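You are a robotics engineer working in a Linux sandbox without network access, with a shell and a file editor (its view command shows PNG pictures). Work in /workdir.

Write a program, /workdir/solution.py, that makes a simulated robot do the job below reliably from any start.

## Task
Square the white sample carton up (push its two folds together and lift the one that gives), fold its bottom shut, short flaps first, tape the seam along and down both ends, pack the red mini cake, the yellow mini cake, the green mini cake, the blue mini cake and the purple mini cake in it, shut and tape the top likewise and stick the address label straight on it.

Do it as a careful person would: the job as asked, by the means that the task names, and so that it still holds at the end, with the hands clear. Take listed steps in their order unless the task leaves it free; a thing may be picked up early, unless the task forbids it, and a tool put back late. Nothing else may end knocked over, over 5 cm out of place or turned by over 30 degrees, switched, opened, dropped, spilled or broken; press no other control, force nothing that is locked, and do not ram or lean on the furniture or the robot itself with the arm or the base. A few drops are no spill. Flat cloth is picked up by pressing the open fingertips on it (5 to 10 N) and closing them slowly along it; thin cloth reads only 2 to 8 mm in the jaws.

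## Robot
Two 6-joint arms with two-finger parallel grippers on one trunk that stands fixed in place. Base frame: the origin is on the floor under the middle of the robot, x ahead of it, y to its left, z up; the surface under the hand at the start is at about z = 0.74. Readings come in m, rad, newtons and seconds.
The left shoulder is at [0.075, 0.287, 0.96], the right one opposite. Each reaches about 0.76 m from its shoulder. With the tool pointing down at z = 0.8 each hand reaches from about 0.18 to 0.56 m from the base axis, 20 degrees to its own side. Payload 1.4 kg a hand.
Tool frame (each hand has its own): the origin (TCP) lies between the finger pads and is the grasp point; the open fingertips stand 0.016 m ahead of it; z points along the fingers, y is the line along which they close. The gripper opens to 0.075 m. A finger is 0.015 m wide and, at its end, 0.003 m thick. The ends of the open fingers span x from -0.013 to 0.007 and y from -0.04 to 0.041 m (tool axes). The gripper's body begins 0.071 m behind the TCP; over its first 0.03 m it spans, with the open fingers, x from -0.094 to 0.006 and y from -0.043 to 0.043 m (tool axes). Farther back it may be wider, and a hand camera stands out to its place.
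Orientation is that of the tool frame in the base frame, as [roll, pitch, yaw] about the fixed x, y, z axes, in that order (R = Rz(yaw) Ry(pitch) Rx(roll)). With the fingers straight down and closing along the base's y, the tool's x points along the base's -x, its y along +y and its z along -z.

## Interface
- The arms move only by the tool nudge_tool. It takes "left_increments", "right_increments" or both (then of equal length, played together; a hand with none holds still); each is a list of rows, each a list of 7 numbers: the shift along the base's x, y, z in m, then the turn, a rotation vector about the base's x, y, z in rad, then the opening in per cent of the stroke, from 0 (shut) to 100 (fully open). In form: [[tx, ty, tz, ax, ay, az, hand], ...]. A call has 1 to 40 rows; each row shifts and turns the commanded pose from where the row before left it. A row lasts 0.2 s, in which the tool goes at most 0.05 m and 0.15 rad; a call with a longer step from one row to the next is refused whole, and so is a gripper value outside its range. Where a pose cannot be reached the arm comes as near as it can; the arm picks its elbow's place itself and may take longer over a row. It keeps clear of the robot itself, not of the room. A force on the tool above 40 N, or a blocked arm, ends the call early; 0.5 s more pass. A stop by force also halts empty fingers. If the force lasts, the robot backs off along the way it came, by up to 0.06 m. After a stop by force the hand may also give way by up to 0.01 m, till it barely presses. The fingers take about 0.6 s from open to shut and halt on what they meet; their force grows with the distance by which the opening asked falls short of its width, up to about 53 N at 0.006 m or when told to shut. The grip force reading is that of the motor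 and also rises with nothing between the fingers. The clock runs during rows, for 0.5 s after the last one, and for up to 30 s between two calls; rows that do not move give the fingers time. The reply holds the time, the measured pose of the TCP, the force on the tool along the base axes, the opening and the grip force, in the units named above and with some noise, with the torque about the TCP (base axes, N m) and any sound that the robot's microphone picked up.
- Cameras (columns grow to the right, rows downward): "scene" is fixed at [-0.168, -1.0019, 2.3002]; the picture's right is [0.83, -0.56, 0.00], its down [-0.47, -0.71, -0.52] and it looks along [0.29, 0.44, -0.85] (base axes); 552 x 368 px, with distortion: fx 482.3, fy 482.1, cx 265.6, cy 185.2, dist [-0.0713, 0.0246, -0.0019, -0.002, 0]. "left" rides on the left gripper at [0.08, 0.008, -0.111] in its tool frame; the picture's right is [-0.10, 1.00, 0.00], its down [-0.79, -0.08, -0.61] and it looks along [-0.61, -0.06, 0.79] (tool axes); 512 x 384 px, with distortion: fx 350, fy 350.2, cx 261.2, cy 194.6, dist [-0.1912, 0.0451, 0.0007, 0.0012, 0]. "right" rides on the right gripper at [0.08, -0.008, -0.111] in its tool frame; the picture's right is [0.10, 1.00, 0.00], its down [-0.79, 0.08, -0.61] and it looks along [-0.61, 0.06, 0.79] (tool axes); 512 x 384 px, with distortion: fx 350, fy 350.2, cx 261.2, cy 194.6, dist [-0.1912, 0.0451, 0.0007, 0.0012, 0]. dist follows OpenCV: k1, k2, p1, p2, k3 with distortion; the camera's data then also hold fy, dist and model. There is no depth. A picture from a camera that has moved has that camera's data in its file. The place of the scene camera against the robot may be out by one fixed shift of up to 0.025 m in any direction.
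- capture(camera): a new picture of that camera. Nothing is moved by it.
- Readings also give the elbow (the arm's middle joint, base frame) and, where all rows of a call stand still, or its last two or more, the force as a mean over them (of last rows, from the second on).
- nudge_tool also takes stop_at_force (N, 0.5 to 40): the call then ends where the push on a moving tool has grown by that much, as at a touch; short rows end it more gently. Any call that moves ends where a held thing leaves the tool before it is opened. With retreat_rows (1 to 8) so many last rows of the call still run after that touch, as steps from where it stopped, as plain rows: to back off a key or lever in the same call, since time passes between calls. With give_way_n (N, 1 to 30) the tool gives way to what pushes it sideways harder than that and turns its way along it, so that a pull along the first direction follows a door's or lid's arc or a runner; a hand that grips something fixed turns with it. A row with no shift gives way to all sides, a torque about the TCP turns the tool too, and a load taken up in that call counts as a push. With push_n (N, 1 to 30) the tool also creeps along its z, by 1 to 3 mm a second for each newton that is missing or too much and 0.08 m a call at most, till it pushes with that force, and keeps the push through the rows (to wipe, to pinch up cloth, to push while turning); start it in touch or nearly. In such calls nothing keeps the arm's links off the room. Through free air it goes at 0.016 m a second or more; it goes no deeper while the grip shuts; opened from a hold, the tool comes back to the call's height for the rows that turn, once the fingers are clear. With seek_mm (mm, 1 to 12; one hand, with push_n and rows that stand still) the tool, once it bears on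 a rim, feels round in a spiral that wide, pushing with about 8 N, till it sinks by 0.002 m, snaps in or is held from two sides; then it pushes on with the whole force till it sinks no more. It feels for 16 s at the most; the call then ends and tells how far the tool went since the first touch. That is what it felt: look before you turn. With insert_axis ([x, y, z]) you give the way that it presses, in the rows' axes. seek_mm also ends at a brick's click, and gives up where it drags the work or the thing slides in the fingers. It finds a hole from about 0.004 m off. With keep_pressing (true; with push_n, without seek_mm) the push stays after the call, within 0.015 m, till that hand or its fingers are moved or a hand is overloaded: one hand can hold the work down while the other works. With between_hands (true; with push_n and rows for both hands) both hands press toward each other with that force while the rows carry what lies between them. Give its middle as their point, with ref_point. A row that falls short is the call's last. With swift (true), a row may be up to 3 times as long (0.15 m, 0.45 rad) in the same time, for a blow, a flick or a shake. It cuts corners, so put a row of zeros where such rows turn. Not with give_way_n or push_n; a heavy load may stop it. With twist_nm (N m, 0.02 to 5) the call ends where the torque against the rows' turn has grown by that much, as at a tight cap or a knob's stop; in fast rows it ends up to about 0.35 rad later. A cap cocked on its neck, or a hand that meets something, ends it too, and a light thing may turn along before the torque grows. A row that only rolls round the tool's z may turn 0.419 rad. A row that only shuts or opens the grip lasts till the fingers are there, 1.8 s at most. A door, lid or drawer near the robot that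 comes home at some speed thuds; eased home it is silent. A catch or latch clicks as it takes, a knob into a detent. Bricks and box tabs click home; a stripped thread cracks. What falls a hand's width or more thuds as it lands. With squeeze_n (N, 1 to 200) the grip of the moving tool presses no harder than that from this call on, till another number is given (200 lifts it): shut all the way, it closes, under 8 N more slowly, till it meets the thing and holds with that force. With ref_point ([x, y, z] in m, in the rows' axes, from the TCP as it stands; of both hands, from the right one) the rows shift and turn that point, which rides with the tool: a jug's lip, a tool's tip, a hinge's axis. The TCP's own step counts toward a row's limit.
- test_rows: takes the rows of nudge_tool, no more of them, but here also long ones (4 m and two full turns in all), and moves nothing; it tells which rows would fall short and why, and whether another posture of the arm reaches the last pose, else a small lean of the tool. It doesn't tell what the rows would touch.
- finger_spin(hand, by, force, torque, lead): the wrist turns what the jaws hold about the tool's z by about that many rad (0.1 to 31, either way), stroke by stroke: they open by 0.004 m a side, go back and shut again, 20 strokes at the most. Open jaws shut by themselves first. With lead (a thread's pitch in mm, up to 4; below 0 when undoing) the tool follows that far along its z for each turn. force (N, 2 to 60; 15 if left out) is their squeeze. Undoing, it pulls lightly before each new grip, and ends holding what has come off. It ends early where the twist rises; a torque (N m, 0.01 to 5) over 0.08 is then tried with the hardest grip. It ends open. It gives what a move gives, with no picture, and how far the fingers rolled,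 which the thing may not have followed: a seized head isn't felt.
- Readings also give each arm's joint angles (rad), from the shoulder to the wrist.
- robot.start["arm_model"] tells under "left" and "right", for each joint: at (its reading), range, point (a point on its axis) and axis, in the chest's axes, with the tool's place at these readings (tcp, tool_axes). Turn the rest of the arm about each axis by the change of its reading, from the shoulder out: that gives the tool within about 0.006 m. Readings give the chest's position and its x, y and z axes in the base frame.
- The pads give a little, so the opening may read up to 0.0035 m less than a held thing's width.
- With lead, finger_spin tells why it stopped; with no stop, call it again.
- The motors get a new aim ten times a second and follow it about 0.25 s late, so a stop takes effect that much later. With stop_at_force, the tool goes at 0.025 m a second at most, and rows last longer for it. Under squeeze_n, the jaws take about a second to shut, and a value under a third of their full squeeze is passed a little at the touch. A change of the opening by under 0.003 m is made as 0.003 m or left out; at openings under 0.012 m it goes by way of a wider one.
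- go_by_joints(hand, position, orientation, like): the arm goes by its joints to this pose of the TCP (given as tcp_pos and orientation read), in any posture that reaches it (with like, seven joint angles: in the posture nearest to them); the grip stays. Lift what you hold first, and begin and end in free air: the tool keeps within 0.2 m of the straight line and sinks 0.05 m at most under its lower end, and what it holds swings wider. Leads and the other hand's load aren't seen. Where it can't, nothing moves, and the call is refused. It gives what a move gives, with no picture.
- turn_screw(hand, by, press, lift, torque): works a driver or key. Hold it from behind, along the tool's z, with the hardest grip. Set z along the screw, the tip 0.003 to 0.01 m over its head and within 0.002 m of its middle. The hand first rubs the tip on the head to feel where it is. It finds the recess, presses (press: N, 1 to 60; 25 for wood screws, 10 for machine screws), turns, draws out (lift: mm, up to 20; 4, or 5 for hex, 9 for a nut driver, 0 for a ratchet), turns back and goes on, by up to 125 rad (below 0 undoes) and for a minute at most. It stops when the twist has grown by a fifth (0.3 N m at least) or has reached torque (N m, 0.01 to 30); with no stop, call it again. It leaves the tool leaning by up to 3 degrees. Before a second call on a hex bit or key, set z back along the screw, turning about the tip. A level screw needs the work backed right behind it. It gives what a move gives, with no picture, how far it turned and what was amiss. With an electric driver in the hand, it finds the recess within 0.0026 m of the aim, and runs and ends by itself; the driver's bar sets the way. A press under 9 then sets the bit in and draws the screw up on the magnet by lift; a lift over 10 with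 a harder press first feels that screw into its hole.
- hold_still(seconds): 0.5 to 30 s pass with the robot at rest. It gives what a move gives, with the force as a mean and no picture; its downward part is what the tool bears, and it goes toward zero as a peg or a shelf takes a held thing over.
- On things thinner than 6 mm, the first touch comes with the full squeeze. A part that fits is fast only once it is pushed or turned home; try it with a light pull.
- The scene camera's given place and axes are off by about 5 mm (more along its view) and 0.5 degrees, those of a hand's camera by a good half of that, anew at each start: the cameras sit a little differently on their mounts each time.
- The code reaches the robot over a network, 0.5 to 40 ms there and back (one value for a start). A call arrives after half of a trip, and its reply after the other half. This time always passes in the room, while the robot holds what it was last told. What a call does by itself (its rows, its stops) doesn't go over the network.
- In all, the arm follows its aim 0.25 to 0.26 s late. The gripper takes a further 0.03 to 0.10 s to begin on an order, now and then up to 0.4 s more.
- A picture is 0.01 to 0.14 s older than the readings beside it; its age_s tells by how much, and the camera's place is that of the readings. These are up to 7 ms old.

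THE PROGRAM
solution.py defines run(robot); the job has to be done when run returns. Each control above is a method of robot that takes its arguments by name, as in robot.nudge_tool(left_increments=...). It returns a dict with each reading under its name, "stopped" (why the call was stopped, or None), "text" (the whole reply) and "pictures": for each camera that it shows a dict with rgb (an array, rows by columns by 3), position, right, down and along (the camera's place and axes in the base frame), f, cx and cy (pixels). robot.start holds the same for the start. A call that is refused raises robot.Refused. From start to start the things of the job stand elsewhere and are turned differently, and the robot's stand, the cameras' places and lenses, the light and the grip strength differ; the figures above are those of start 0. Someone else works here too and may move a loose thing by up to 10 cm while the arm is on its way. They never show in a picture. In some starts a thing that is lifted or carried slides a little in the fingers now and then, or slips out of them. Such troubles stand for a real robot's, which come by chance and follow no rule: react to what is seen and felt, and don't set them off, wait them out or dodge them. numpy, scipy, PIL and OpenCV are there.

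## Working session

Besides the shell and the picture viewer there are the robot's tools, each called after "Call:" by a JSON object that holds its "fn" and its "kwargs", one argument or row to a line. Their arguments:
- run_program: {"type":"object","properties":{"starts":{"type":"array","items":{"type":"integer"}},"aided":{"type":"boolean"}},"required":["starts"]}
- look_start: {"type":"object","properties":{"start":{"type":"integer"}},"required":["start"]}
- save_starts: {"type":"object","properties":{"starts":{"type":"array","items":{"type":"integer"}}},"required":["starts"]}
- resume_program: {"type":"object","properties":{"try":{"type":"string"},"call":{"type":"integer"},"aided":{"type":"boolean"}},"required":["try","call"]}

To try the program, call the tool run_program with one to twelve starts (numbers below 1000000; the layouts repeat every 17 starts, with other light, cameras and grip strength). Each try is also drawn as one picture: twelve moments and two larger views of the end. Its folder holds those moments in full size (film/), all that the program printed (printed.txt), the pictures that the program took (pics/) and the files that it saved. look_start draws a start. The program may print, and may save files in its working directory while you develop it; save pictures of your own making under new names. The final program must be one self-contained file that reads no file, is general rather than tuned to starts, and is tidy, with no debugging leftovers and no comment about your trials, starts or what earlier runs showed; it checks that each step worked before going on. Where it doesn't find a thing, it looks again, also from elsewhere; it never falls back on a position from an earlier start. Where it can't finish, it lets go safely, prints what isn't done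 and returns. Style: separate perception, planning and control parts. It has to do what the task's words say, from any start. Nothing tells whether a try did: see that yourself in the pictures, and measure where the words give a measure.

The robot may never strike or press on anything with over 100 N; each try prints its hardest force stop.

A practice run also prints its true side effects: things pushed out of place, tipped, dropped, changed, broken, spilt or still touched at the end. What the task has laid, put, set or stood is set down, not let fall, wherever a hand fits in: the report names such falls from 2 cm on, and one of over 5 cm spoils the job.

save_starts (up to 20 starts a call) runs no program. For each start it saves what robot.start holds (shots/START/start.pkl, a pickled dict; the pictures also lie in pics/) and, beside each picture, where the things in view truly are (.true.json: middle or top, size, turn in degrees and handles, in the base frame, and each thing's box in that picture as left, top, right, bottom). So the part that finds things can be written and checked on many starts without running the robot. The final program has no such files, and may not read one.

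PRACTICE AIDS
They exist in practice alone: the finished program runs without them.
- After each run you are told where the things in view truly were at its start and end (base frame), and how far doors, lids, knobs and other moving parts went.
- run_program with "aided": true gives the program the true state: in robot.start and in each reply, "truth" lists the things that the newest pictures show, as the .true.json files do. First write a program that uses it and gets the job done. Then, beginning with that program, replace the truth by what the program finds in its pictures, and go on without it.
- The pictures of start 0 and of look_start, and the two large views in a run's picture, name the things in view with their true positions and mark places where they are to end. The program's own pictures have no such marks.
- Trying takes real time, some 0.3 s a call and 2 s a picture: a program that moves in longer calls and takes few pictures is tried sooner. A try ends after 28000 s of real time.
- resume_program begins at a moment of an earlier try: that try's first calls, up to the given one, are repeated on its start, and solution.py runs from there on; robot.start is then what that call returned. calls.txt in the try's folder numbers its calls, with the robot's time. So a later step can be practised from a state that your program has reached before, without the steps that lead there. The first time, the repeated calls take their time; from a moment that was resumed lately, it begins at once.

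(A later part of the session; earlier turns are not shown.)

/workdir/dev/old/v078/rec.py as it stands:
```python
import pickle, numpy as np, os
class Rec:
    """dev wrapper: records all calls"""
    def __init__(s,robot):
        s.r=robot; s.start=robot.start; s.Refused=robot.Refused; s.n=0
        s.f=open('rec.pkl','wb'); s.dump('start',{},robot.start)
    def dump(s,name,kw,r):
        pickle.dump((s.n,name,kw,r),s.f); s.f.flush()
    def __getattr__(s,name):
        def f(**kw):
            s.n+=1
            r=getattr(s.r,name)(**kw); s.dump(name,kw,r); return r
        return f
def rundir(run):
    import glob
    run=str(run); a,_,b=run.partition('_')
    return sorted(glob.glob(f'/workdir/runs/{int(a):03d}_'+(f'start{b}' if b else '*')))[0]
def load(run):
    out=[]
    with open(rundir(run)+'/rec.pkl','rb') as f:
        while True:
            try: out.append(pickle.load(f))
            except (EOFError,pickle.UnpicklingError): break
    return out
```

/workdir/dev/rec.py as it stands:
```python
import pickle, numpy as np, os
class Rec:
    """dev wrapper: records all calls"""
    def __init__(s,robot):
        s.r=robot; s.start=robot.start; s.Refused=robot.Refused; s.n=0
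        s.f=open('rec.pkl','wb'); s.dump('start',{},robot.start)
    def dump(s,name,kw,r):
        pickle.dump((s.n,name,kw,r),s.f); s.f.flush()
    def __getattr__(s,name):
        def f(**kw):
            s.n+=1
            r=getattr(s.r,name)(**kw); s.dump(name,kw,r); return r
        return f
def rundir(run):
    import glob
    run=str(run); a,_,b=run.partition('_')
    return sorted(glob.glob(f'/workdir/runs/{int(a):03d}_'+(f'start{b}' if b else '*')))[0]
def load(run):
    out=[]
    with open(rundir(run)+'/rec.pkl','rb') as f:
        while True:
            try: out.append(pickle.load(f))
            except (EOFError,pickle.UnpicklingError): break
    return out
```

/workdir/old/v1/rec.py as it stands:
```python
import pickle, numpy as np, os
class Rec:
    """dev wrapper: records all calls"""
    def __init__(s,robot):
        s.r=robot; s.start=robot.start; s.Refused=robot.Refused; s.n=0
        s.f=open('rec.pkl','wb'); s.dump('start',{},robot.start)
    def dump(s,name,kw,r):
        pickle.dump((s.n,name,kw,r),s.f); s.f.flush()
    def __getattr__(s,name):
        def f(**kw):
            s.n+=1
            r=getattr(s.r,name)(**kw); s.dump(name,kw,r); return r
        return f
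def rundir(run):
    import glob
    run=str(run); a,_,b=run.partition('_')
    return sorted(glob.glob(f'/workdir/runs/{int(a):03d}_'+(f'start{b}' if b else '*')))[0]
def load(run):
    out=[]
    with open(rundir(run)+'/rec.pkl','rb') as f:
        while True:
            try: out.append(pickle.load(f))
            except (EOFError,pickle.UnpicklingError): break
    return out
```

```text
truly, at the start (base frame, m): white sample carton middle [0.352, -0.234, 0.742], turned -110.0 degrees; mini cake middle [0.302, 0.277, 0.76], turned -38.0 degrees; white sample carton inside top [0.311, -0.218, 0.828], turned -110.0 degrees; mini cake middle [0.262, 0.041, 0.76], turned -45.0 degrees; mini cake middle [0.376, -0.052, 0.76], turned 84.0 degrees; mini cake middle [0.437, 0.163, 0.76], turned -39.0 degrees; mini cake middle [0.333, 0.132, 0.76], turned -127.0 degrees; address label middle [0.555, -0.042, 0.815], turned -113.0 degrees; white sample carton left bottom flap middle [0.28, -0.17, 0.749], turned to 0.0 degrees (shut 90.0, open 0.0); white sample carton left wall middle [0.365, -0.201, 0.749], turned to 2.0 degrees (shut 90.0, open 0.0); white sample carton front bottom flap middle [0.264, -0.201, 0.742], turned to 0.0 degrees (shut 90.0, open 0.0); white sample carton left top flap middle [0.449, -0.232, 0.749], turned to 0.0 degrees (shut 90.0, open 0.0); white sample carton front top flap middle [0.44, -0.267, 0.742], turned to 0.0 degrees (shut 90.0, open 0.0); white sample carton back bottom flap middle [0.205, -0.36, 0.752], turned to 0.0 degrees (shut 90.0, open 0.0); label feeder middle [0.579, -0.052, 0.777], turned -113.0 degrees; white sample carton back wall middle [0.293, -0.393, 0.752], turned to 178.0 degrees (shut 90.0, open 0.0)
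truly, at the end (base frame, m): white sample carton middle [0.508, -0.172, 0.792], turned -54.0 degrees; address label middle [0.431, -0.209, 0.845], turned -143.0 degrees; white sample carton back top flap middle [0.403, -0.249, 0.843], turned to 90.2 degrees (shut 90.0, open 0.0); white sample carton back wall middle [0.368, -0.274, 0.792], turned to 90.5 degrees (shut 90.0, open 0.0); white sample carton right top flap middle [0.484, -0.287, 0.839], turned to 90.0 degrees (shut 90.0, open 0.0); red tape gun middle [0.397, -0.655, 0.769], turned 2.0 degrees; white sample carton left top flap middle [0.392, -0.159, 0.839], turned to 90.0 degrees (shut 90.0, open 0.0); white sample carton right wall middle [0.509, -0.322, 0.792], turned to 89.5 degrees (shut 90.0, open 0.0); white sample carton front top flap middle [0.473, -0.197, 0.843], turned to 90.3 degrees (shut 90.0, open 0.0)
truly, parts that move: white sample carton left bottom flap turns from 90 (shut) to 0 (open) degrees: 0 at the start, 0 to 100.4 on the way, 89.7 at the end; white sample carton left wall turns from 90 (shut) to 0 (open) degrees: 2 at the start, 2 to 135 on the way, 89.5 at the end; white sample carton front bottom flap turns from 90 (shut) to 0 (open) degrees: 0 at the start, -53.1 to 90.3 on the way, 90 at the end; white sample carton left top flap turns from 90 (shut) to 0 (open) degrees: 0 at the start, -1.5 to 100.8 on the way, 90 at the end; white sample carton front top flap turns from 90 (shut) to 0 (open) degrees: 0 at the start, -52.7 to 90.3 on the way, 90.3 at the end; white sample carton back bottom flap turns from 90 (shut) to 0 (open) degrees: 0 at the start, -42.6 to 90.3 on the way, 90 at the end; white sample carton back wall turns from 90 (shut) to 0 (open) degrees: 178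 at the start, 45 to 178 on the way, 90.5 at the end; white sample carton right wall turns from 90 (shut) to 0 (open) degrees: 2 at the start, 2 to 135 on the way, 89.5 at the end
Trouble: an arm was stopped: stopped in row 6 (right hand): the held thing left the tool; the commanded pose is now the measured one.
reached end

start 358: the program ran to its end; ended at 1422 s after 797 calls; force stops 0; side effects: none; picture: runs/096_start358/film.png
truly, at the start (base frame, m): white sample carton middle [0.523, -0.15, 0.742], turned -87.0 degrees; mini cake middle [0.572, 0.283, 0.76], turned 4.0 degrees; white sample carton inside top [0.479, -0.153, 0.828], turned -87.0 degrees; mini cake middle [0.436, 0.159, 0.76], turned -23.0 degrees; mini cake middle [0.446, 0.062, 0.76], turned -95.0 degrees; mini cake middle [0.595, 0.198, 0.76], turned -27.0 degrees; mini cake middle [0.588, 0.034, 0.76], turned -5.0 degrees; address label middle [0.712, 0.004, 0.815], turned -69.0 degrees; white sample carton left bottom flap middle [0.431, -0.12, 0.749], turned to 0.0 degrees (shut 90.0, open 0.0); white sample carton front bottom flap middle [0.429, -0.156, 0.742], turned to 0.0 degrees (shut 90.0, open 0.0); white sample carton left wall middle [0.521, -0.115, 0.749], turned to 2.0 degrees (shut 90.0, open 0.0); white sample carton back bottom flap middle [0.439, -0.325, 0.752], turned to 0.0 degrees (shut 90.0, open 0.0); white sample carton right bottom flap middle [0.445, -0.36, 0.745], turned to -0.0 degrees (shut 90.0, open 0.0); white sample carton left top flap middle [0.611, -0.11, 0.749], turned to 0.0 degrees (shut 90.0, open 0.0); white sample carton back wall middle [0.532, -0.32, 0.752], turned to 178.0 degrees (shut 90.0, open 0.0); white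 sample carton front top flap middle [0.617, -0.145, 0.742], turned to 0.0 degrees (shut 90.0, open 0.0)
truly, at the end (base frame, m): white sample carton middle [0.52, -0.169, 0.792], turned -54.0 degrees; address label middle [0.44, -0.205, 0.845], turned -142.0 degrees; white sample carton back top flap middle [0.415, -0.246, 0.843], turned to 90.2 degrees (shut 90.0, open 0.0); white sample carton back wall middle [0.38, -0.272, 0.792], turned to 90.1 degrees (shut 90.0, open 0.0); white sample carton right top flap middle [0.497, -0.284, 0.839], turned to 90.0 degrees (shut 90.0, open 0.0); white sample carton left top flap middle [0.404, -0.157, 0.839], turned to 90.0 degrees (shut 90.0, open 0.0); white sample carton right wall middle [0.522, -0.319, 0.792], turned to 89.9 degrees (shut 90.0, open 0.0); white sample carton front top flap middle [0.485, -0.195, 0.843], turned to 90.2 degrees (shut 90.0, open 0.0)
truly, parts that move: white sample carton left bottom flap turns from 90 (shut) to 0 (open) degrees: 0 at the start, -0.3 to 103.2 on the way, 89.7 at the end; white sample carton front bottom flap turns from 90 (shut) to 0 (open) degrees: 0 at the start, -52.9 to 90.3 on the way, 90 at the end; white sample carton left wall turns from 90 (shut) to 0 (open) degrees: 2 at the start, 2 to 135 on the way, 89.9 at the end; white sample carton back bottom flap turns from 90 (shut) to 0 (open) degrees: 0 at the start, -52 to 90.3 on the way, 90 at the end; white sample carton right bottom flap turns from 90 (shut) to 0 (open) degrees: -0 at the start, -1.5 to 151.1 on the way, 89.7 at the end; white sample carton left top flap turns from 90 (shut) to 0 (open) degrees: 0 at the start, 0 to 102.7 on the way, 90 at the end; white sample carton back wall turns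 from 90 (shut) to 0 (open) degrees: 178 at the start, 45 to 178 on the way, 90.1 at the end; white sample carton front top flap turns from 90 (shut) to 0 (open) degrees: 0 at the start, -43.2 to 90.3 on the way, 90.2 at the end
reached end

start 360: the program ran to its end; ended at 1282 s after 717 calls; force stops 0; side effects: none; picture: runs/096_start360/film.png
truly, at the start (base frame, m): white sample carton middle [0.372, -0.214, 0.742], turned -88.0 degrees; mini cake middle [0.294, 0.19, 0.76], turned 18.0 degrees; white sample carton inside top [0.327, -0.216, 0.828], turned -88.0 degrees; mini cake middle [0.327, 0.031, 0.76], turned -106.0 degrees; mini cake middle [0.42, -0.016, 0.76], turned -171.0 degrees; mini cake middle [0.541, -0.087, 0.76], turned 9.0 degrees; mini cake middle [0.376, 0.221, 0.76], turned -108.0 degrees; address label middle [0.537, 0.071, 0.815], turned -88.0 degrees; white sample carton left bottom flap middle [0.28, -0.183, 0.749], turned to 0.0 degrees (shut 90.0, open 0.0); white sample carton left wall middle [0.37, -0.179, 0.749], turned to 2.0 degrees (shut 90.0, open 0.0); white sample carton front bottom flap middle [0.278, -0.218, 0.742], turned to 0.0 degrees (shut 90.0, open 0.0); white sample carton left top flap middle [0.46, -0.175, 0.749], turned to 0.0 degrees (shut 90.0, open 0.0); white sample carton front top flap middle [0.465, -0.21, 0.742], turned to 0.0 degrees (shut 90.0, open 0.0); label feeder middle [0.563, 0.072, 0.777], turned -88.0 degrees; white sample carton back bottom flap middle [0.285, -0.388, 0.752], turned to 0.0 degrees (shut 90.0, open 0.0); white sample carton back wall middle [0.379, -0.384, 0.752], turned to 178.0 degrees (shut 90.0, open 0.0)
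truly, at the end (base frame, m): white sample carton middle [0.518, -0.162, 0.792], turned -53.0 degrees; address label middle [0.441, -0.201, 0.845], turned -142.0 degrees; white sample carton back top flap middle [0.414, -0.241, 0.843], turned to 90.2 degrees (shut 90.0, open 0.0); white sample carton back wall middle [0.38, -0.267, 0.792], turned to 89.9 degrees (shut 90.0, open 0.0); white sample carton right top flap middle [0.497, -0.277, 0.839], turned to 89.9 degrees (shut 90.0, open 0.0); white sample carton left top flap middle [0.401, -0.152, 0.839], turned to 89.9 degrees (shut 90.0, open 0.0); white sample carton right wall middle [0.523, -0.312, 0.792], turned to 90.1 degrees (shut 90.0, open 0.0); white sample carton front top flap middle [0.484, -0.188, 0.843], turned to 90.0 degrees (shut 90.0, open 0.0); red tape gun middle [0.47, -0.632, 0.769], turned 12.0 degrees
truly, parts that move: white sample carton left bottom flap turns from 90 (shut) to 0 (open) degrees: 0 at the start, 0 to 99.2 on the way, 89.7 at the end; white sample carton left wall turns from 90 (shut) to 0 (open) degrees: 2 at the start, 2 to 135 on the way, 90.1 at the end; white sample carton front bottom flap turns from 90 (shut) to 0 (open) degrees: 0 at the start, -53.4 to 90.3 on the way, 90 at the end; white sample carton left top flap turns from 90 (shut) to 0 (open) degrees: 0 at the start, 0 to 99.3 on the way, 89.9 at the end; white sample carton front top flap turns from 90 (shut) to 0 (open) degrees: 0 at the start, -52.5 to 90.3 on the way, 90 at the end; white sample carton back bottom flap turns from 90 (shut) to 0 (open) degrees: 0 at the start, -42.8 to 90.3 on the way, 90 at the end; white sample carton back wall turns from 90 (shut) to 0 (open) degrees: 178 at the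 start, 45 to 178 on the way, 89.9 at the end; white sample carton right bottom flap turns from 90 (shut) to 0 (open) degrees: -0 at the start, -0 to 149.7 on the way, 89.7 at the end
reached end

start 361: the program ran to its end; ended at 1362 s after 776 calls; force stops 0; side effects: none; picture: runs/096_start361/film.png
truly, at the start (base frame, m): white sample carton middle [0.49, -0.233, 0.742], turned -90.0 degrees; mini cake middle [0.442, 0.24, 0.76], turned 81.0 degrees; mini cake middle [0.579, 0.186, 0.76], turned -65.0 degrees; mini cake middle [0.355, -0.013, 0.76], turned 168.0 degrees; mini cake middle [0.531, -0.04, 0.76], turned 149.0 degrees; mini cake middle [0.351, 0.26, 0.76], turned -73.0 degrees; address label middle [0.611, 0.07, 0.815], turned -92.0 degrees; white sample carton left bottom flap middle [0.4, -0.198, 0.749], turned to 0.0 degrees (shut 90.0, open 0.0); white sample carton front bottom flap middle [0.396, -0.233, 0.742], turned to 0.0 degrees (shut 90.0, open 0.0); white sample carton left wall middle [0.49, -0.198, 0.749], turned to 2.0 degrees (shut 90.0, open 0.0); white sample carton back bottom flap middle [0.396, -0.403, 0.752], turned to 0.0 degrees (shut 90.0, open 0.0); white sample carton left top flap middle [0.58, -0.198, 0.749], turned to 0.0 degrees (shut 90.0, open 0.0); white sample carton front top flap middle [0.584, -0.233, 0.742], turned to 0.0 degrees (shut 90.0, open 0.0); white sample carton back wall middle [0.49, -0.403, 0.752], turned to 178.0 degrees (shut 90.0, open 0.0); white sample carton back top flap middle [0.584, -0.403, 0.752], turned to 0.0 degrees (shut 90.0, open 0.0); label feeder middle [0.637, 0.069, 0.777], turned -92.0 degrees
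truly, at the end (base frame, m): white sample carton middle [0.53, -0.16, 0.792], turned -53.0 degrees; address label middle [0.452, -0.201, 0.845], turned -142.0 degrees; white sample carton back top flap middle [0.426, -0.238, 0.843], turned to 90.2 degrees (shut 90.0, open 0.0); white sample carton back wall middle [0.391, -0.264, 0.792], turned to 90.0 degrees (shut 90.0, open 0.0); white sample carton right top flap middle [0.508, -0.275, 0.839], turned to 90.0 degrees (shut 90.0, open 0.0); white sample carton left top flap middle [0.414, -0.149, 0.839], turned to 90.0 degrees (shut 90.0, open 0.0); white sample carton right wall middle [0.534, -0.309, 0.792], turned to 90.0 degrees (shut 90.0, open 0.0); white sample carton front top flap middle [0.496, -0.186, 0.843], turned to 90.2 degrees (shut 90.0, open 0.0); red tape gun middle [0.477, -0.617, 0.769], turned 7.0 degrees
truly, parts that move: white sample carton left bottom flap turns from 90 (shut) to 0 (open) degrees: 0 at the start, -0.6 to 103 on the way, 89.7 at the end; white sample carton front bottom flap turns from 90 (shut) to 0 (open) degrees: 0 at the start, -53.9 to 90.3 on the way, 90 at the end; white sample carton left wall turns from 90 (shut) to 0 (open) degrees: 2 at the start, 2 to 135 on the way, 90 at the end; white sample carton back bottom flap turns from 90 (shut) to 0 (open) degrees: 0 at the start, -42.4 to 90.3 on the way, 90 at the end; white sample carton left top flap turns from 90 (shut) to 0 (open) degrees: 0 at the start, -0.9 to 104.5 on the way, 90 at the end; white sample carton front top flap turns from 90 (shut) to 0 (open) degrees: 0 at the start, -43 to 90.3 on the way, 90.2 at the end; white sample carton back wall turns from 90 (shut) to 0 (open) degrees: 178 at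 the start, 45 to 178 on the way, 90 at the end; white sample carton back top flap turns from 90 (shut) to 0 (open) degrees: 0 at the start, -53.2 to 90.3 on the way, 90.2 at the end
reached end

start 363: the program ran to its end; ended at 1313 s after 751 calls; force stops 0; side effects: none; picture: runs/096_start363/film.png
truly, at the start (base frame, m): white sample carton middle [0.376, -0.136, 0.742], turned -96.0 degrees; mini cake middle [0.357, 0.289, 0.76], turned 117.0 degrees; white sample carton inside top [0.332, -0.131, 0.828], turned -96.0 degrees; mini cake middle [0.503, 0.012, 0.76], turned -90.0 degrees; mini cake middle [0.316, 0.186, 0.76], turned 63.0 degrees; mini cake middle [0.276, 0.281, 0.76], turned 81.0 degrees; mini cake middle [0.423, 0.139, 0.76], turned 176.0 degrees; address label middle [0.537, 0.115, 0.815], turned -96.0 degrees; white sample carton left bottom flap middle [0.29, -0.092, 0.749], turned to 0.0 degrees (shut 90.0, open 0.0); white sample carton front bottom flap middle [0.283, -0.126, 0.742], turned to 0.0 degrees (shut 90.0, open 0.0); white sample carton left wall middle [0.38, -0.101, 0.749], turned to 2.0 degrees (shut 90.0, open 0.0); white sample carton back bottom flap middle [0.266, -0.295, 0.752], turned to 0.0 degrees (shut 90.0, open 0.0); white sample carton left top flap middle [0.469, -0.109, 0.749], turned to 0.0 degrees (shut 90.0, open 0.0); label feeder middle [0.563, 0.112, 0.777], turned -96.0 degrees; white sample carton front top flap middle [0.47, -0.145, 0.742], turned to 0.0 degrees (shut 90.0, open 0.0); white sample carton back wall middle [0.36, -0.305, 0.752], turned to 178.0 degrees (shut 90.0, open 0.0)
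truly, at the end (base frame, m): white sample carton middle [0.514, -0.165, 0.792], turned -53.0 degrees; address label middle [0.433, -0.203, 0.845], turned -140.0 degrees; red tape gun middle [0.362, -0.565, 0.769], turned 3.0 degrees; white sample carton back top flap middle [0.411, -0.244, 0.843], turned to 90.2 degrees (shut 90.0, open 0.0); white sample carton back wall middle [0.377, -0.271, 0.792], turned to 90.2 degrees (shut 90.0, open 0.0); white sample carton right top flap middle [0.493, -0.28, 0.839], turned to 90.0 degrees (shut 90.0, open 0.0); white sample carton left top flap middle [0.398, -0.155, 0.839], turned to 90.0 degrees (shut 90.0, open 0.0); white sample carton right wall middle [0.52, -0.315, 0.792], turned to 89.8 degrees (shut 90.0, open 0.0); white sample carton front top flap middle [0.48, -0.191, 0.843], turned to 90.2 degrees (shut 90.0, open 0.0)
truly, parts that move: white sample carton left bottom flap turns from 90 (shut) to 0 (open) degrees: 0 at the start, 0 to 105.1 on the way, 89.7 at the end; white sample carton front bottom flap turns from 90 (shut) to 0 (open) degrees: 0 at the start, -53.3 to 90.3 on the way, 90 at the end; white sample carton left wall turns from 90 (shut) to 0 (open) degrees: 2 at the start, 2 to 135 on the way, 89.8 at the end; white sample carton back bottom flap turns from 90 (shut) to 0 (open) degrees: 0 at the start, -42.5 to 90.3 on the way, 90 at the end; white sample carton left top flap turns from 90 (shut) to 0 (open) degrees: 0 at the start, -0.6 to 101.4 on the way, 90 at the end; white sample carton front top flap turns from 90 (shut) to 0 (open) degrees: 0 at the start, -52.8 to 90.3 on the way, 90.2 at the end; white sample carton back wall turns from 90 (shut) to 0 (open) degrees: 178 at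 the start, 45 to 178 on the way, 90.2 at the end; white sample carton right bottom flap turns from 90 (shut) to 0 (open) degrees: -0 at the start, -1.9 to 152.8 on the way, 89.7 at the end
reached end

start 365: the program ran to its end; ended at 1374 s after 773 calls; force stops 0; side effects: none; picture: runs/096_start365/film.png
truly, at the start (base frame, m): white sample carton middle [0.396, -0.335, 0.742], turned -112.0 degrees; mini cake middle [0.322, 0.082, 0.76], turned -167.0 degrees; white sample carton inside top [0.355, -0.318, 0.828], turned -112.0 degrees; mini cake middle [0.431, 0.119, 0.76], turned -127.0 degrees; mini cake middle [0.339, -0.095, 0.76], turned -124.0 degrees; mini cake middle [0.41, 0.03, 0.76], turned -85.0 degrees; mini cake middle [0.506, -0.151, 0.76], turned 79.0 degrees; address label middle [0.577, 0.021, 0.815], turned -122.0 degrees; white sample carton left bottom flap middle [0.327, -0.268, 0.749], turned to 0.0 degrees (shut 90.0, open 0.0); white sample carton front bottom flap middle [0.31, -0.299, 0.742], turned to 0.0 degrees (shut 90.0, open 0.0); white sample carton left wall middle [0.41, -0.302, 0.749], turned to 2.0 degrees (shut 90.0, open 0.0); white sample carton left top flap middle [0.493, -0.336, 0.749], turned to 0.0 degrees (shut 90.0, open 0.0); white sample carton back bottom flap middle [0.245, -0.456, 0.752], turned to 0.0 degrees (shut 90.0, open 0.0); white sample carton front top flap middle [0.483, -0.37, 0.742], turned to 0.0 degrees (shut 90.0, open 0.0); white sample carton back wall middle [0.332, -0.492, 0.752], turned to 178.0 degrees (shut 90.0, open 0.0); label feeder middle [0.599, 0.007, 0.777], turned -122.0 degrees
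truly, at the end (base frame, m): white sample carton middle [0.512, -0.177, 0.792], turned -55.0 degrees; address label middle [0.431, -0.216, 0.845], turned -143.0 degrees; white sample carton back top flap middle [0.405, -0.253, 0.843], turned to 90.2 degrees (shut 90.0, open 0.0); white sample carton back wall middle [0.37, -0.278, 0.792], turned to 90.1 degrees (shut 90.0, open 0.0); white sample carton right top flap middle [0.487, -0.292, 0.839], turned to 90.0 degrees (shut 90.0, open 0.0); white sample carton left top flap middle [0.395, -0.163, 0.839], turned to 90.0 degrees (shut 90.0, open 0.0); white sample carton right wall middle [0.512, -0.327, 0.792], turned to 89.9 degrees (shut 90.0, open 0.0); white sample carton front top flap middle [0.477, -0.202, 0.843], turned to 90.2 degrees (shut 90.0, open 0.0); red tape gun middle [0.361, -0.714, 0.769], turned -4.0 degrees
truly, parts that move: white sample carton left bottom flap turns from 90 (shut) to 0 (open) degrees: 0 at the start, -0.1 to 100.3 on the way, 89.7 at the end; white sample carton front bottom flap turns from 90 (shut) to 0 (open) degrees: 0 at the start, -52.8 to 90.3 on the way, 90 at the end; white sample carton left wall turns from 90 (shut) to 0 (open) degrees: 2 at the start, 2 to 135 on the way, 89.9 at the end; white sample carton left top flap turns from 90 (shut) to 0 (open) degrees: 0 at the start, 0 to 100.6 on the way, 90 at the end; white sample carton back bottom flap turns from 90 (shut) to 0 (open) degrees: 0 at the start, -42.6 to 90.3 on the way, 90 at the end; white sample carton front top flap turns from 90 (shut) to 0 (open) degrees: 0 at the start, -52.5 to 90.3 on the way, 90.2 at the end; white sample carton back wall turns from 90 (shut) to 0 (open) degrees: 178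 at the start, 45 to 178 on the way, 90.1 at the end; white sample carton back top flap turns from 90 (shut) to 0 (open) degrees: 0 at the start, -52.4 to 90.3 on the way, 90.2 at the end
reached end

start 366: the program ran to its end; ended at 1282 s after 734 calls; force stops 0; side effects: none; picture: runs/096_start366/film.png
truly, at the start (base frame, m): white sample carton middle [0.408, -0.235, 0.742], turned -82.0 degrees; mini cake middle [0.455, 0.237, 0.76], turned 4.0 degrees; white sample carton inside top [0.364, -0.242, 0.828], turned -82.0 degrees; mini cake middle [0.386, 0.041, 0.76], turned -41.0 degrees; mini cake middle [0.357, -0.054, 0.76], turned -102.0 degrees; mini cake middle [0.361, 0.155, 0.76], turned -80.0 degrees; mini cake middle [0.557, -0.014, 0.76], turned 79.0 degrees; address label middle [0.567, 0.132, 0.815], turned -62.0 degrees; white sample carton left wall middle [0.404, -0.201, 0.749], turned to 2.0 degrees (shut 90.0, open 0.0); white sample carton left bottom flap middle [0.314, -0.213, 0.749], turned to 0.0 degrees (shut 90.0, open 0.0); white sample carton front bottom flap middle [0.315, -0.248, 0.742], turned to 0.0 degrees (shut 90.0, open 0.0); white sample carton left top flap middle [0.493, -0.188, 0.749], turned to 0.0 degrees (shut 90.0, open 0.0); white sample carton front top flap middle [0.501, -0.223, 0.742], turned to 0.0 degrees (shut 90.0, open 0.0); white sample carton back wall middle [0.432, -0.404, 0.752], turned to 178.0 degrees (shut 90.0, open 0.0); white sample carton back bottom flap middle [0.339, -0.417, 0.752], turned to 0.0 degrees (shut 90.0, open 0.0); label feeder middle [0.59, 0.144, 0.777], turned -62.0 degrees
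truly, at the end (base frame, m): white sample carton middle [0.516, -0.176, 0.792], turned -56.0 degrees; address label middle [0.436, -0.211, 0.845], turned -144.0 degrees; white sample carton back top flap middle [0.408, -0.249, 0.843], turned to 90.2 degrees (shut 90.0, open 0.0); white sample carton back wall middle [0.373, -0.274, 0.792], turned to 90.0 degrees (shut 90.0, open 0.0); white sample carton right top flap middle [0.489, -0.29, 0.839], turned to 90.0 degrees (shut 90.0, open 0.0); white sample carton left top flap middle [0.4, -0.16, 0.839], turned to 90.0 degrees (shut 90.0, open 0.0); white sample carton right wall middle [0.513, -0.325, 0.792], turned to 90.0 degrees (shut 90.0, open 0.0); white sample carton front top flap middle [0.48, -0.2, 0.843], turned to 90.2 degrees (shut 90.0, open 0.0)
truly, parts that move: white sample carton left wall turns from 90 (shut) to 0 (open) degrees: 2 at the start, 2 to 135 on the way, 90 at the end; white sample carton left bottom flap turns from 90 (shut) to 0 (open) degrees: 0 at the start, -0.4 to 98.8 on the way, 89.7 at the end; white sample carton front bottom flap turns from 90 (shut) to 0 (open) degrees: 0 at the start, -52.8 to 90.3 on the way, 90 at the end; white sample carton left top flap turns from 90 (shut) to 0 (open) degrees: 0 at the start, -0.4 to 99 on the way, 90 at the end; white sample carton front top flap turns from 90 (shut) to 0 (open) degrees: 0 at the start, -51.9 to 90.3 on the way, 90.2 at the end; white sample carton back wall turns from 90 (shut) to 0 (open) degrees: 178 at the start, 45 to 178 on the way, 90 at the end; white sample carton back bottom flap turns from 90 (shut) to 0 (open) degrees: 0 at the start, -42.1 to 90.3 on the way, 90 at the end; white sample carton right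 bottom flap turns from 90 (shut) to 0 (open) degrees: -0 at the start, -0 to 147.5 on the way, 89.7 at the end
reached end

start 367: the program ran to its end; ended at 1315 s after 774 calls; force stops 0; side effects: none; picture: runs/096_start367/film.png
truly, at the start (base frame, m): white sample carton middle [0.434, -0.293, 0.742], turned -46.0 degrees; mini cake middle [0.266, 0.2, 0.76], turned 76.0 degrees; white sample carton inside top [0.402, -0.324, 0.828], turned -46.0 degrees; mini cake middle [0.264, 0.007, 0.76], turned 45.0 degrees; mini cake middle [0.364, -0.081, 0.76], turned -24.0 degrees; mini cake middle [0.468, 0.163, 0.76], turned 174.0 degrees; mini cake middle [0.428, 0.062, 0.76], turned -34.0 degrees; address label middle [0.558, 0.041, 0.815], turned -101.0 degrees; white sample carton left wall middle [0.409, -0.268, 0.749], turned to 2.0 degrees (shut 90.0, open 0.0); white sample carton left bottom flap middle [0.345, -0.331, 0.749], turned to 0.0 degrees (shut 90.0, open 0.0); white sample carton front bottom flap middle [0.366, -0.359, 0.742], turned to 0.0 degrees (shut 90.0, open 0.0); white sample carton left top flap middle [0.474, -0.206, 0.749], turned to 0.0 degrees (shut 90.0, open 0.0); white sample carton front top flap middle [0.501, -0.228, 0.742], turned to 0.0 degrees (shut 90.0, open 0.0); white sample carton back wall middle [0.552, -0.415, 0.752], turned to 178.0 degrees (shut 90.0, open 0.0); white sample carton back bottom flap middle [0.485, -0.481, 0.752], turned to 0.0 degrees (shut 90.0, open 0.0); white sample carton back top flap middle [0.619, -0.35, 0.752], turned to 0.0 degrees (shut 90.0, open 0.0)
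truly, at the end (base frame, m): white sample carton middle [0.516, -0.168, 0.792], turned -54.0 degrees; address label middle [0.436, -0.206, 0.845], turned -142.0 degrees; white sample carton back top flap middle [0.41, -0.245, 0.843], turned to 90.2 degrees (shut 90.0, open 0.0); white sample carton back wall middle [0.375, -0.27, 0.792], turned to 90.0 degrees (shut 90.0, open 0.0); white sample carton right top flap middle [0.492, -0.283, 0.839], turned to 90.0 degrees (shut 90.0, open 0.0); white sample carton left top flap middle [0.4, -0.155, 0.839], turned to 90.0 degrees (shut 90.0, open 0.0); white sample carton right wall middle [0.517, -0.318, 0.792], turned to 90.0 degrees (shut 90.0, open 0.0); white sample carton front top flap middle [0.481, -0.194, 0.843], turned to 90.2 degrees (shut 90.0, open 0.0); white sample carton left wall middle [0.374, -0.12, 0.792], turned to 90.0 degrees (shut 90.0, open 0.0)
truly, parts that move: white sample carton left wall turns from 90 (shut) to 0 (open) degrees: 2 at the start, 2 to 135 on the way, 90 at the end; white sample carton left bottom flap turns from 90 (shut) to 0 (open) degrees: 0 at the start, -0.2 to 101.5 on the way, 89.7 at the end; white sample carton front bottom flap turns from 90 (shut) to 0 (open) degrees: 0 at the start, -52.9 to 90.3 on the way, 90 at the end; white sample carton left top flap turns from 90 (shut) to 0 (open) degrees: 0 at the start, -0.8 to 102.6 on the way, 90 at the end; white sample carton front top flap turns from 90 (shut) to 0 (open) degrees: 0 at the start, -43.1 to 90.3 on the way, 90.2 at the end; white sample carton back wall turns from 90 (shut) to 0 (open) degrees: 178 at the start, 45 to 178 on the way, 90 at the end; white sample carton back bottom flap turns from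 90 (shut) to 0 (open) degrees: 0 at the start, -43.2 to 90.3 on the way, 90 at the end; white sample carton back top flap turns from 90 (shut) to 0 (open) degrees: 0 at the start, -52.8 to 90.3 on the way, 90.2 at the end
Trouble: there is no room or reach to take the tape gun.
reached end

start 370: the program ran to its end; ended at 1372 s after 789 calls; force stops 0; side effects: none; picture: runs/096_start370/film.png
truly, at the start (base frame, m): white sample carton middle [0.473, -0.188, 0.742], turned -48.0 degrees; mini cake middle [0.328, 0.249, 0.76], turned -118.0 degrees; white sample carton inside top [0.44, -0.218, 0.828], turned -48.0 degrees; mini cake middle [0.347, 0.112, 0.76], turned -173.0 degrees; mini cake middle [0.371, -0.016, 0.76], turned -99.0 degrees; mini cake middle [0.434, 0.143, 0.76], turned -108.0 degrees; mini cake middle [0.534, 0.058, 0.76], turned 6.0 degrees; address label middle [0.604, 0.176, 0.815], turned -66.0 degrees; white sample carton left bottom flap middle [0.383, -0.222, 0.749], turned to 0.0 degrees (shut 90.0, open 0.0); white sample carton left wall middle [0.45, -0.162, 0.749], turned to 2.0 degrees (shut 90.0, open 0.0); white sample carton front bottom flap middle [0.403, -0.251, 0.742], turned to 0.0 degrees (shut 90.0, open 0.0); white sample carton left top flap middle [0.516, -0.101, 0.749], turned to 0.0 degrees (shut 90.0, open 0.0); white sample carton front top flap middle [0.543, -0.125, 0.742], turned to 0.0 degrees (shut 90.0, open 0.0); white sample carton back bottom flap middle [0.517, -0.377, 0.752], turned to 0.0 degrees (shut 90.0, open 0.0); white sample carton back wall middle [0.587, -0.314, 0.752], turned to 178.0 degrees (shut 90.0, open 0.0); white sample carton back top flap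 middle [0.657, -0.251, 0.752], turned to 0.0 degrees (shut 90.0, open 0.0)
truly, at the end (base frame, m): white sample carton middle [0.516, -0.168, 0.792], turned -55.0 degrees; address label middle [0.436, -0.209, 0.845], turned -143.0 degrees; white sample carton back top flap middle [0.409, -0.243, 0.843], turned to 90.2 degrees (shut 90.0, open 0.0); white sample carton back wall middle [0.374, -0.268, 0.792], turned to 90.3 degrees (shut 90.0, open 0.0); white sample carton right top flap middle [0.49, -0.282, 0.839], turned to 89.9 degrees (shut 90.0, open 0.0); white sample carton left top flap middle [0.4, -0.153, 0.839], turned to 89.9 degrees (shut 90.0, open 0.0); white sample carton right wall middle [0.514, -0.318, 0.792], turned to 89.7 degrees (shut 90.0, open 0.0); white sample carton front top flap middle [0.48, -0.193, 0.843], turned to 90.1 degrees (shut 90.0, open 0.0)
truly, parts that move: white sample carton left bottom flap turns from 90 (shut) to 0 (open) degrees: 0 at the start, -0.2 to 103.2 on the way, 89.7 at the end; white sample carton left wall turns from 90 (shut) to 0 (open) degrees: 2 at the start, 2 to 135 on the way, 89.7 at the end; white sample carton front bottom flap turns from 90 (shut) to 0 (open) degrees: 0 at the start, -53.4 to 90.3 on the way, 90 at the end; white sample carton left top flap turns from 90 (shut) to 0 (open) degrees: 0 at the start, -0.4 to 103.3 on the way, 89.9 at the end; white sample carton front top flap turns from 90 (shut) to 0 (open) degrees: 0 at the start, -42.9 to 90.3 on the way, 90.1 at the end; white sample carton back bottom flap turns from 90 (shut) to 0 (open) degrees: 0 at the start, -52.1 to 90.3 on the way, 90 at the end; white sample carton back wall turns from 90 (shut) to 0 (open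) degrees: 178 at the start, 45 to 178 on the way, 90.3 at the end; white sample carton back top flap turns from 90 (shut) to 0 (open) degrees: 0 at the start, -52.1 to 90.3 on the way, 90.2 at the end
reached end
```

```bash
cd /workdir/dev; export OMP_NUM_THREADS=1 OPENBLAS_NUM_THREADS=1; ./py ltab.py 96_354 96_355 96_356 96_357 96_358 96_360 96_361 96_363 96_365 96_366 96_367 96_370; for s in 357 367; do echo == $s; grep -B4 -A9 TROUBLE /workdir/runs/096_start$s/log.txt | cut -c1-200; done; grep -h "^TAPE" /workdir/runs/096_*/log.txt | tr '\n' ';'
```

```text
96_354 105 (0.45 -0.15 -88)  37: -9, -2  94:  1, -3 100:  1, -4 109:  2, -3 135:  1, -1[2] 135:  1, -1[2]
96_355 110 (0.37 -0.19 -103)  37:-10, -3  93: -1, -4  98: -2, -5 108: -1, -4 135: -0, -2 135: -0, -2
96_356 112 (0.43 -0.23 -98)  37: -8, -5  93:  2, -5  99:  1, -5 108:  2, -5 135:  2, -3 135:  1, -3
96_357 111 (0.36 -0.15 -80)  32:-14, -2  95: -1, -3 101: -2, -5 111:  1, -3 135: -3, -1 135: -3, -1
96_358 91 (0.45 -0.15 -97)  35:-12, -2  95: -1, -2 100: -2, -3 110:  0, -2 135: -1,  1 135: -1,  1
96_360 105 (0.40 -0.20 -105)  38: -7, -3  94:  1, -4  99:  0, -5 108:  1, -4 135:  2, -3 135:  2, -3
96_361 125 (0.42 -0.21 -89)  37: -6, -5  94:  4, -3 100:  3, -5 110:  6, -4 135:  4, -1 135:  4, -1
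96_363 112 (0.40 -0.16 -102)  38: -8, -3  94:  2, -3  98:  1, -4 109:  2, -3 135:  2, -1 135:  2, -1
96_365 147 (0.38 -0.26 -95)  34:-11, -3  94: -1, -4 100: -1, -5 109: -0, -4 135: -2, -2 135: -2, -2
96_366 88 (0.43 -0.22 -100)  37:-10, -4  92: -0, -5  98: -1, -6 107: -1, -5 135:  0, -3[3] 135:  0, -3[3]
96_367 111 (0.40 -0.24 -96)  39: -6, -3  94:  4, -2  99:  3, -4 109:  4, -4 135:  3, -1 135:  3, -1
96_370 134 (0.47 -0.15 -86)  35: -9, -3  94:  1, -3  99:  0, -4 108:  1, -4 135:  1, -2[2] 135:  1, -2[2]
== 357
THING 179 gun off -1 -2 0.0 like 0.95 ERR 5 4 0.3
STAYS 0.85
LIFT 187 right gun width 0.0218
TEXT 188 stopped in row 6 (right hand): the held thing left the tool; the commanded pose is now the measured one
TROUBLE 188 an arm was stopped: stopped in row 6 (right hand): the held thing left the tool; the commanded pose is now the measured one < close:292 stage_gun:265 move_gun:257 take_gun:252 lift:97 lift
RECOVER 189
TEXT 190 stopped in row 1 (right hand): the held thing left the tool; the commanded pose is now the measured one
SEE 206 recover at [ 0.39  -0.208  0.877] yaw -69.2 z[ 0. -0.  1.] shear 12.0 LRNF 2 0 0 6 / 0 0 0 0 off -1 1 0.4 like 0.95 ERR 0 2 0.2 z0 sh-0.2 fl 2 2 -0 2
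SEE 226 spread at [ 0.442 -0.218  0.877] yaw -59.8 z[0. 0. 1.] shear 0.0 LRNF 2 -2 -29 -19 / 0 0 0 0 off 2 2 -0.8 like 0.95 ERR 0 3 -0.3 z0 sh0.0 fl 2 -1 -1 3
SEE 244 fold_alone at [ 0.439 -0.216  0.877] yaw -59.8 z[0. 0. 1.] shear 2.7 LRNF 2 60 -29 -21 / 0 0 0 0 off -3 2 0.0 like 0.92 ERR 0 1 -0.2 z0 sh0.5 fl 2 1 -1 1
SEE 261 crease at [ 0.441 -0.218  0.877] yaw -61.3 z[0. 0. 1.] shear 2.7 LRNF 2 96 -29 -21 / 0 0 0 0 off 2 -2 -1.5 like 0.93 ERR 1 3 0.2 z0 sh0.4 fl 2 2 -1 1
SEE 291 fold_far_flap at [ 0.436 -0.223  0.877] yaw -59.4 z[0. 0. 1.] shear 2.7 LRNF 87 90 -29 52 / 0 0 0 0 off -5 -5 1.9 like 0.87 ERR 2 4 1.0 z0 sh0.4 fl 1 1 -1 1
SEE 309 fold_alone at [ 0.441 -0.217  0.877] yaw -61.7 z[0. 0. 1.] shear 1.3 LRNF 89 90 52 46 / 0 0 0 0 off 5 6 -2.3 like 0.90 ERR 1 3 0.1 z0 sh0.3 fl 1 2 0 1
SEE 320 slide_to at [ 0.44  -0.226  0.877] yaw -54.1 z[0. 0. 1.] shear 0.0 LRNF 100 104 52 46 / 0 0 0 0 off 0 -6 -1.1 like 0.86 ERR 0 2 0.4 z0 sh-0.6 fl 12 16 0 -0
== 367
SEE 210 fold_far_flap at [ 0.429 -0.223  0.877] yaw -57.5 z[0. 0. 1.] shear 1.3 LRNF 87 90 -29 50 / 0 0 0 0 off -9 -5 1.1 like 0.85 ERR -3 -3 -0.5 z0 sh-1.0 fl 1 1 -1 -1
SEE 228 fold_alone at [ 0.435 -0.22   0.877] yaw -59.4 z[0. 0. 1.] shear 0.0 LRNF 89 90 52 44 / 0 0 0 0 off 6 3 -1.9 like 0.89 ERR -5 -2 0.4 z0 sh0.3 fl 2 2 0 0
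SEE 240 slide_to at [ 0.442 -0.217  0.877] yaw -53.4 z[0. 0. 1.] shear 0.0 LRNF 97 90 50 44 / 0 0 0 0 off 2 3 -0.4 like 0.90 ERR -4 -2 -0.4 z0 sh0.2 fl 10 2 -1 -0
THING 243 gun off 3 -2 1.2 like 0.99 ERR -4 0 0.2
TROUBLE 243 there is no room or reach to take the tape gun < close:302 take_gun:243 require:104
RECOVER 244
SEE 259 recover at [ 0.443 -0.218  0.877] yaw -52.6 z[0. 0. 1.] shear 1.3 LRNF 100 90 50 44 / 0 0 0 0 off 1 -1 0.8 like 0.87 ERR -3 -3 0.3 z0 sh1.5 fl 13 2 -1 -0
THING 262 gun off 0 0 0.0 like 0.99 ERR -4 0 0.2
STAYS 0.88
LIFT 270 right gun width 0.0218
SEAT 273 False 2010 2053 0.18
THING 283 gun off -1 2 0.0 like 0.99 ERR -3 0 0.0
STAYS 0.84
LIFT 293 right gun width 0.0218
TAPE 1.00 0.048 0.048 True;TAPE 1.00 0.048 0.048 True;TAPE 1.01 0.048 0.048 True;TAPE 1.01 0.048 0.048 True;TAPE 1.00 0.048 0.048 True;TAPE 1.00 0.048 0.048 True;TAPE 1.00 0.048 0.048 True;TAPE 1.01 0.048 0.048 True;TAPE 1.01 0.048 0.048 True;TAPE 1.01 0.048 0.048 True;TAPE 1.00 0.048 0.048 True;TAPE 1.01 0.048 0.048 True;TAPE 1.00 0.048 0.048 True;TAPE 1.00 0.048 0.048 True;TAPE 1.00 0.048 0.048 True;TAPE 1.00 0.048 0.048 True;TAPE 1.01 0.048 0.048 True;TAPE 1.01 0.048 0.048 True;TAPE 1.00 0.048 0.048 True;TAPE 1.00 0.048 0.048 True;TAPE 1.00 0.048 0.048 True;TAPE 1.00 0.048 0.048 True;TAPE 1.00 0.048 0.048 True;TAPE 1.00 0.048 0.048 True;
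```

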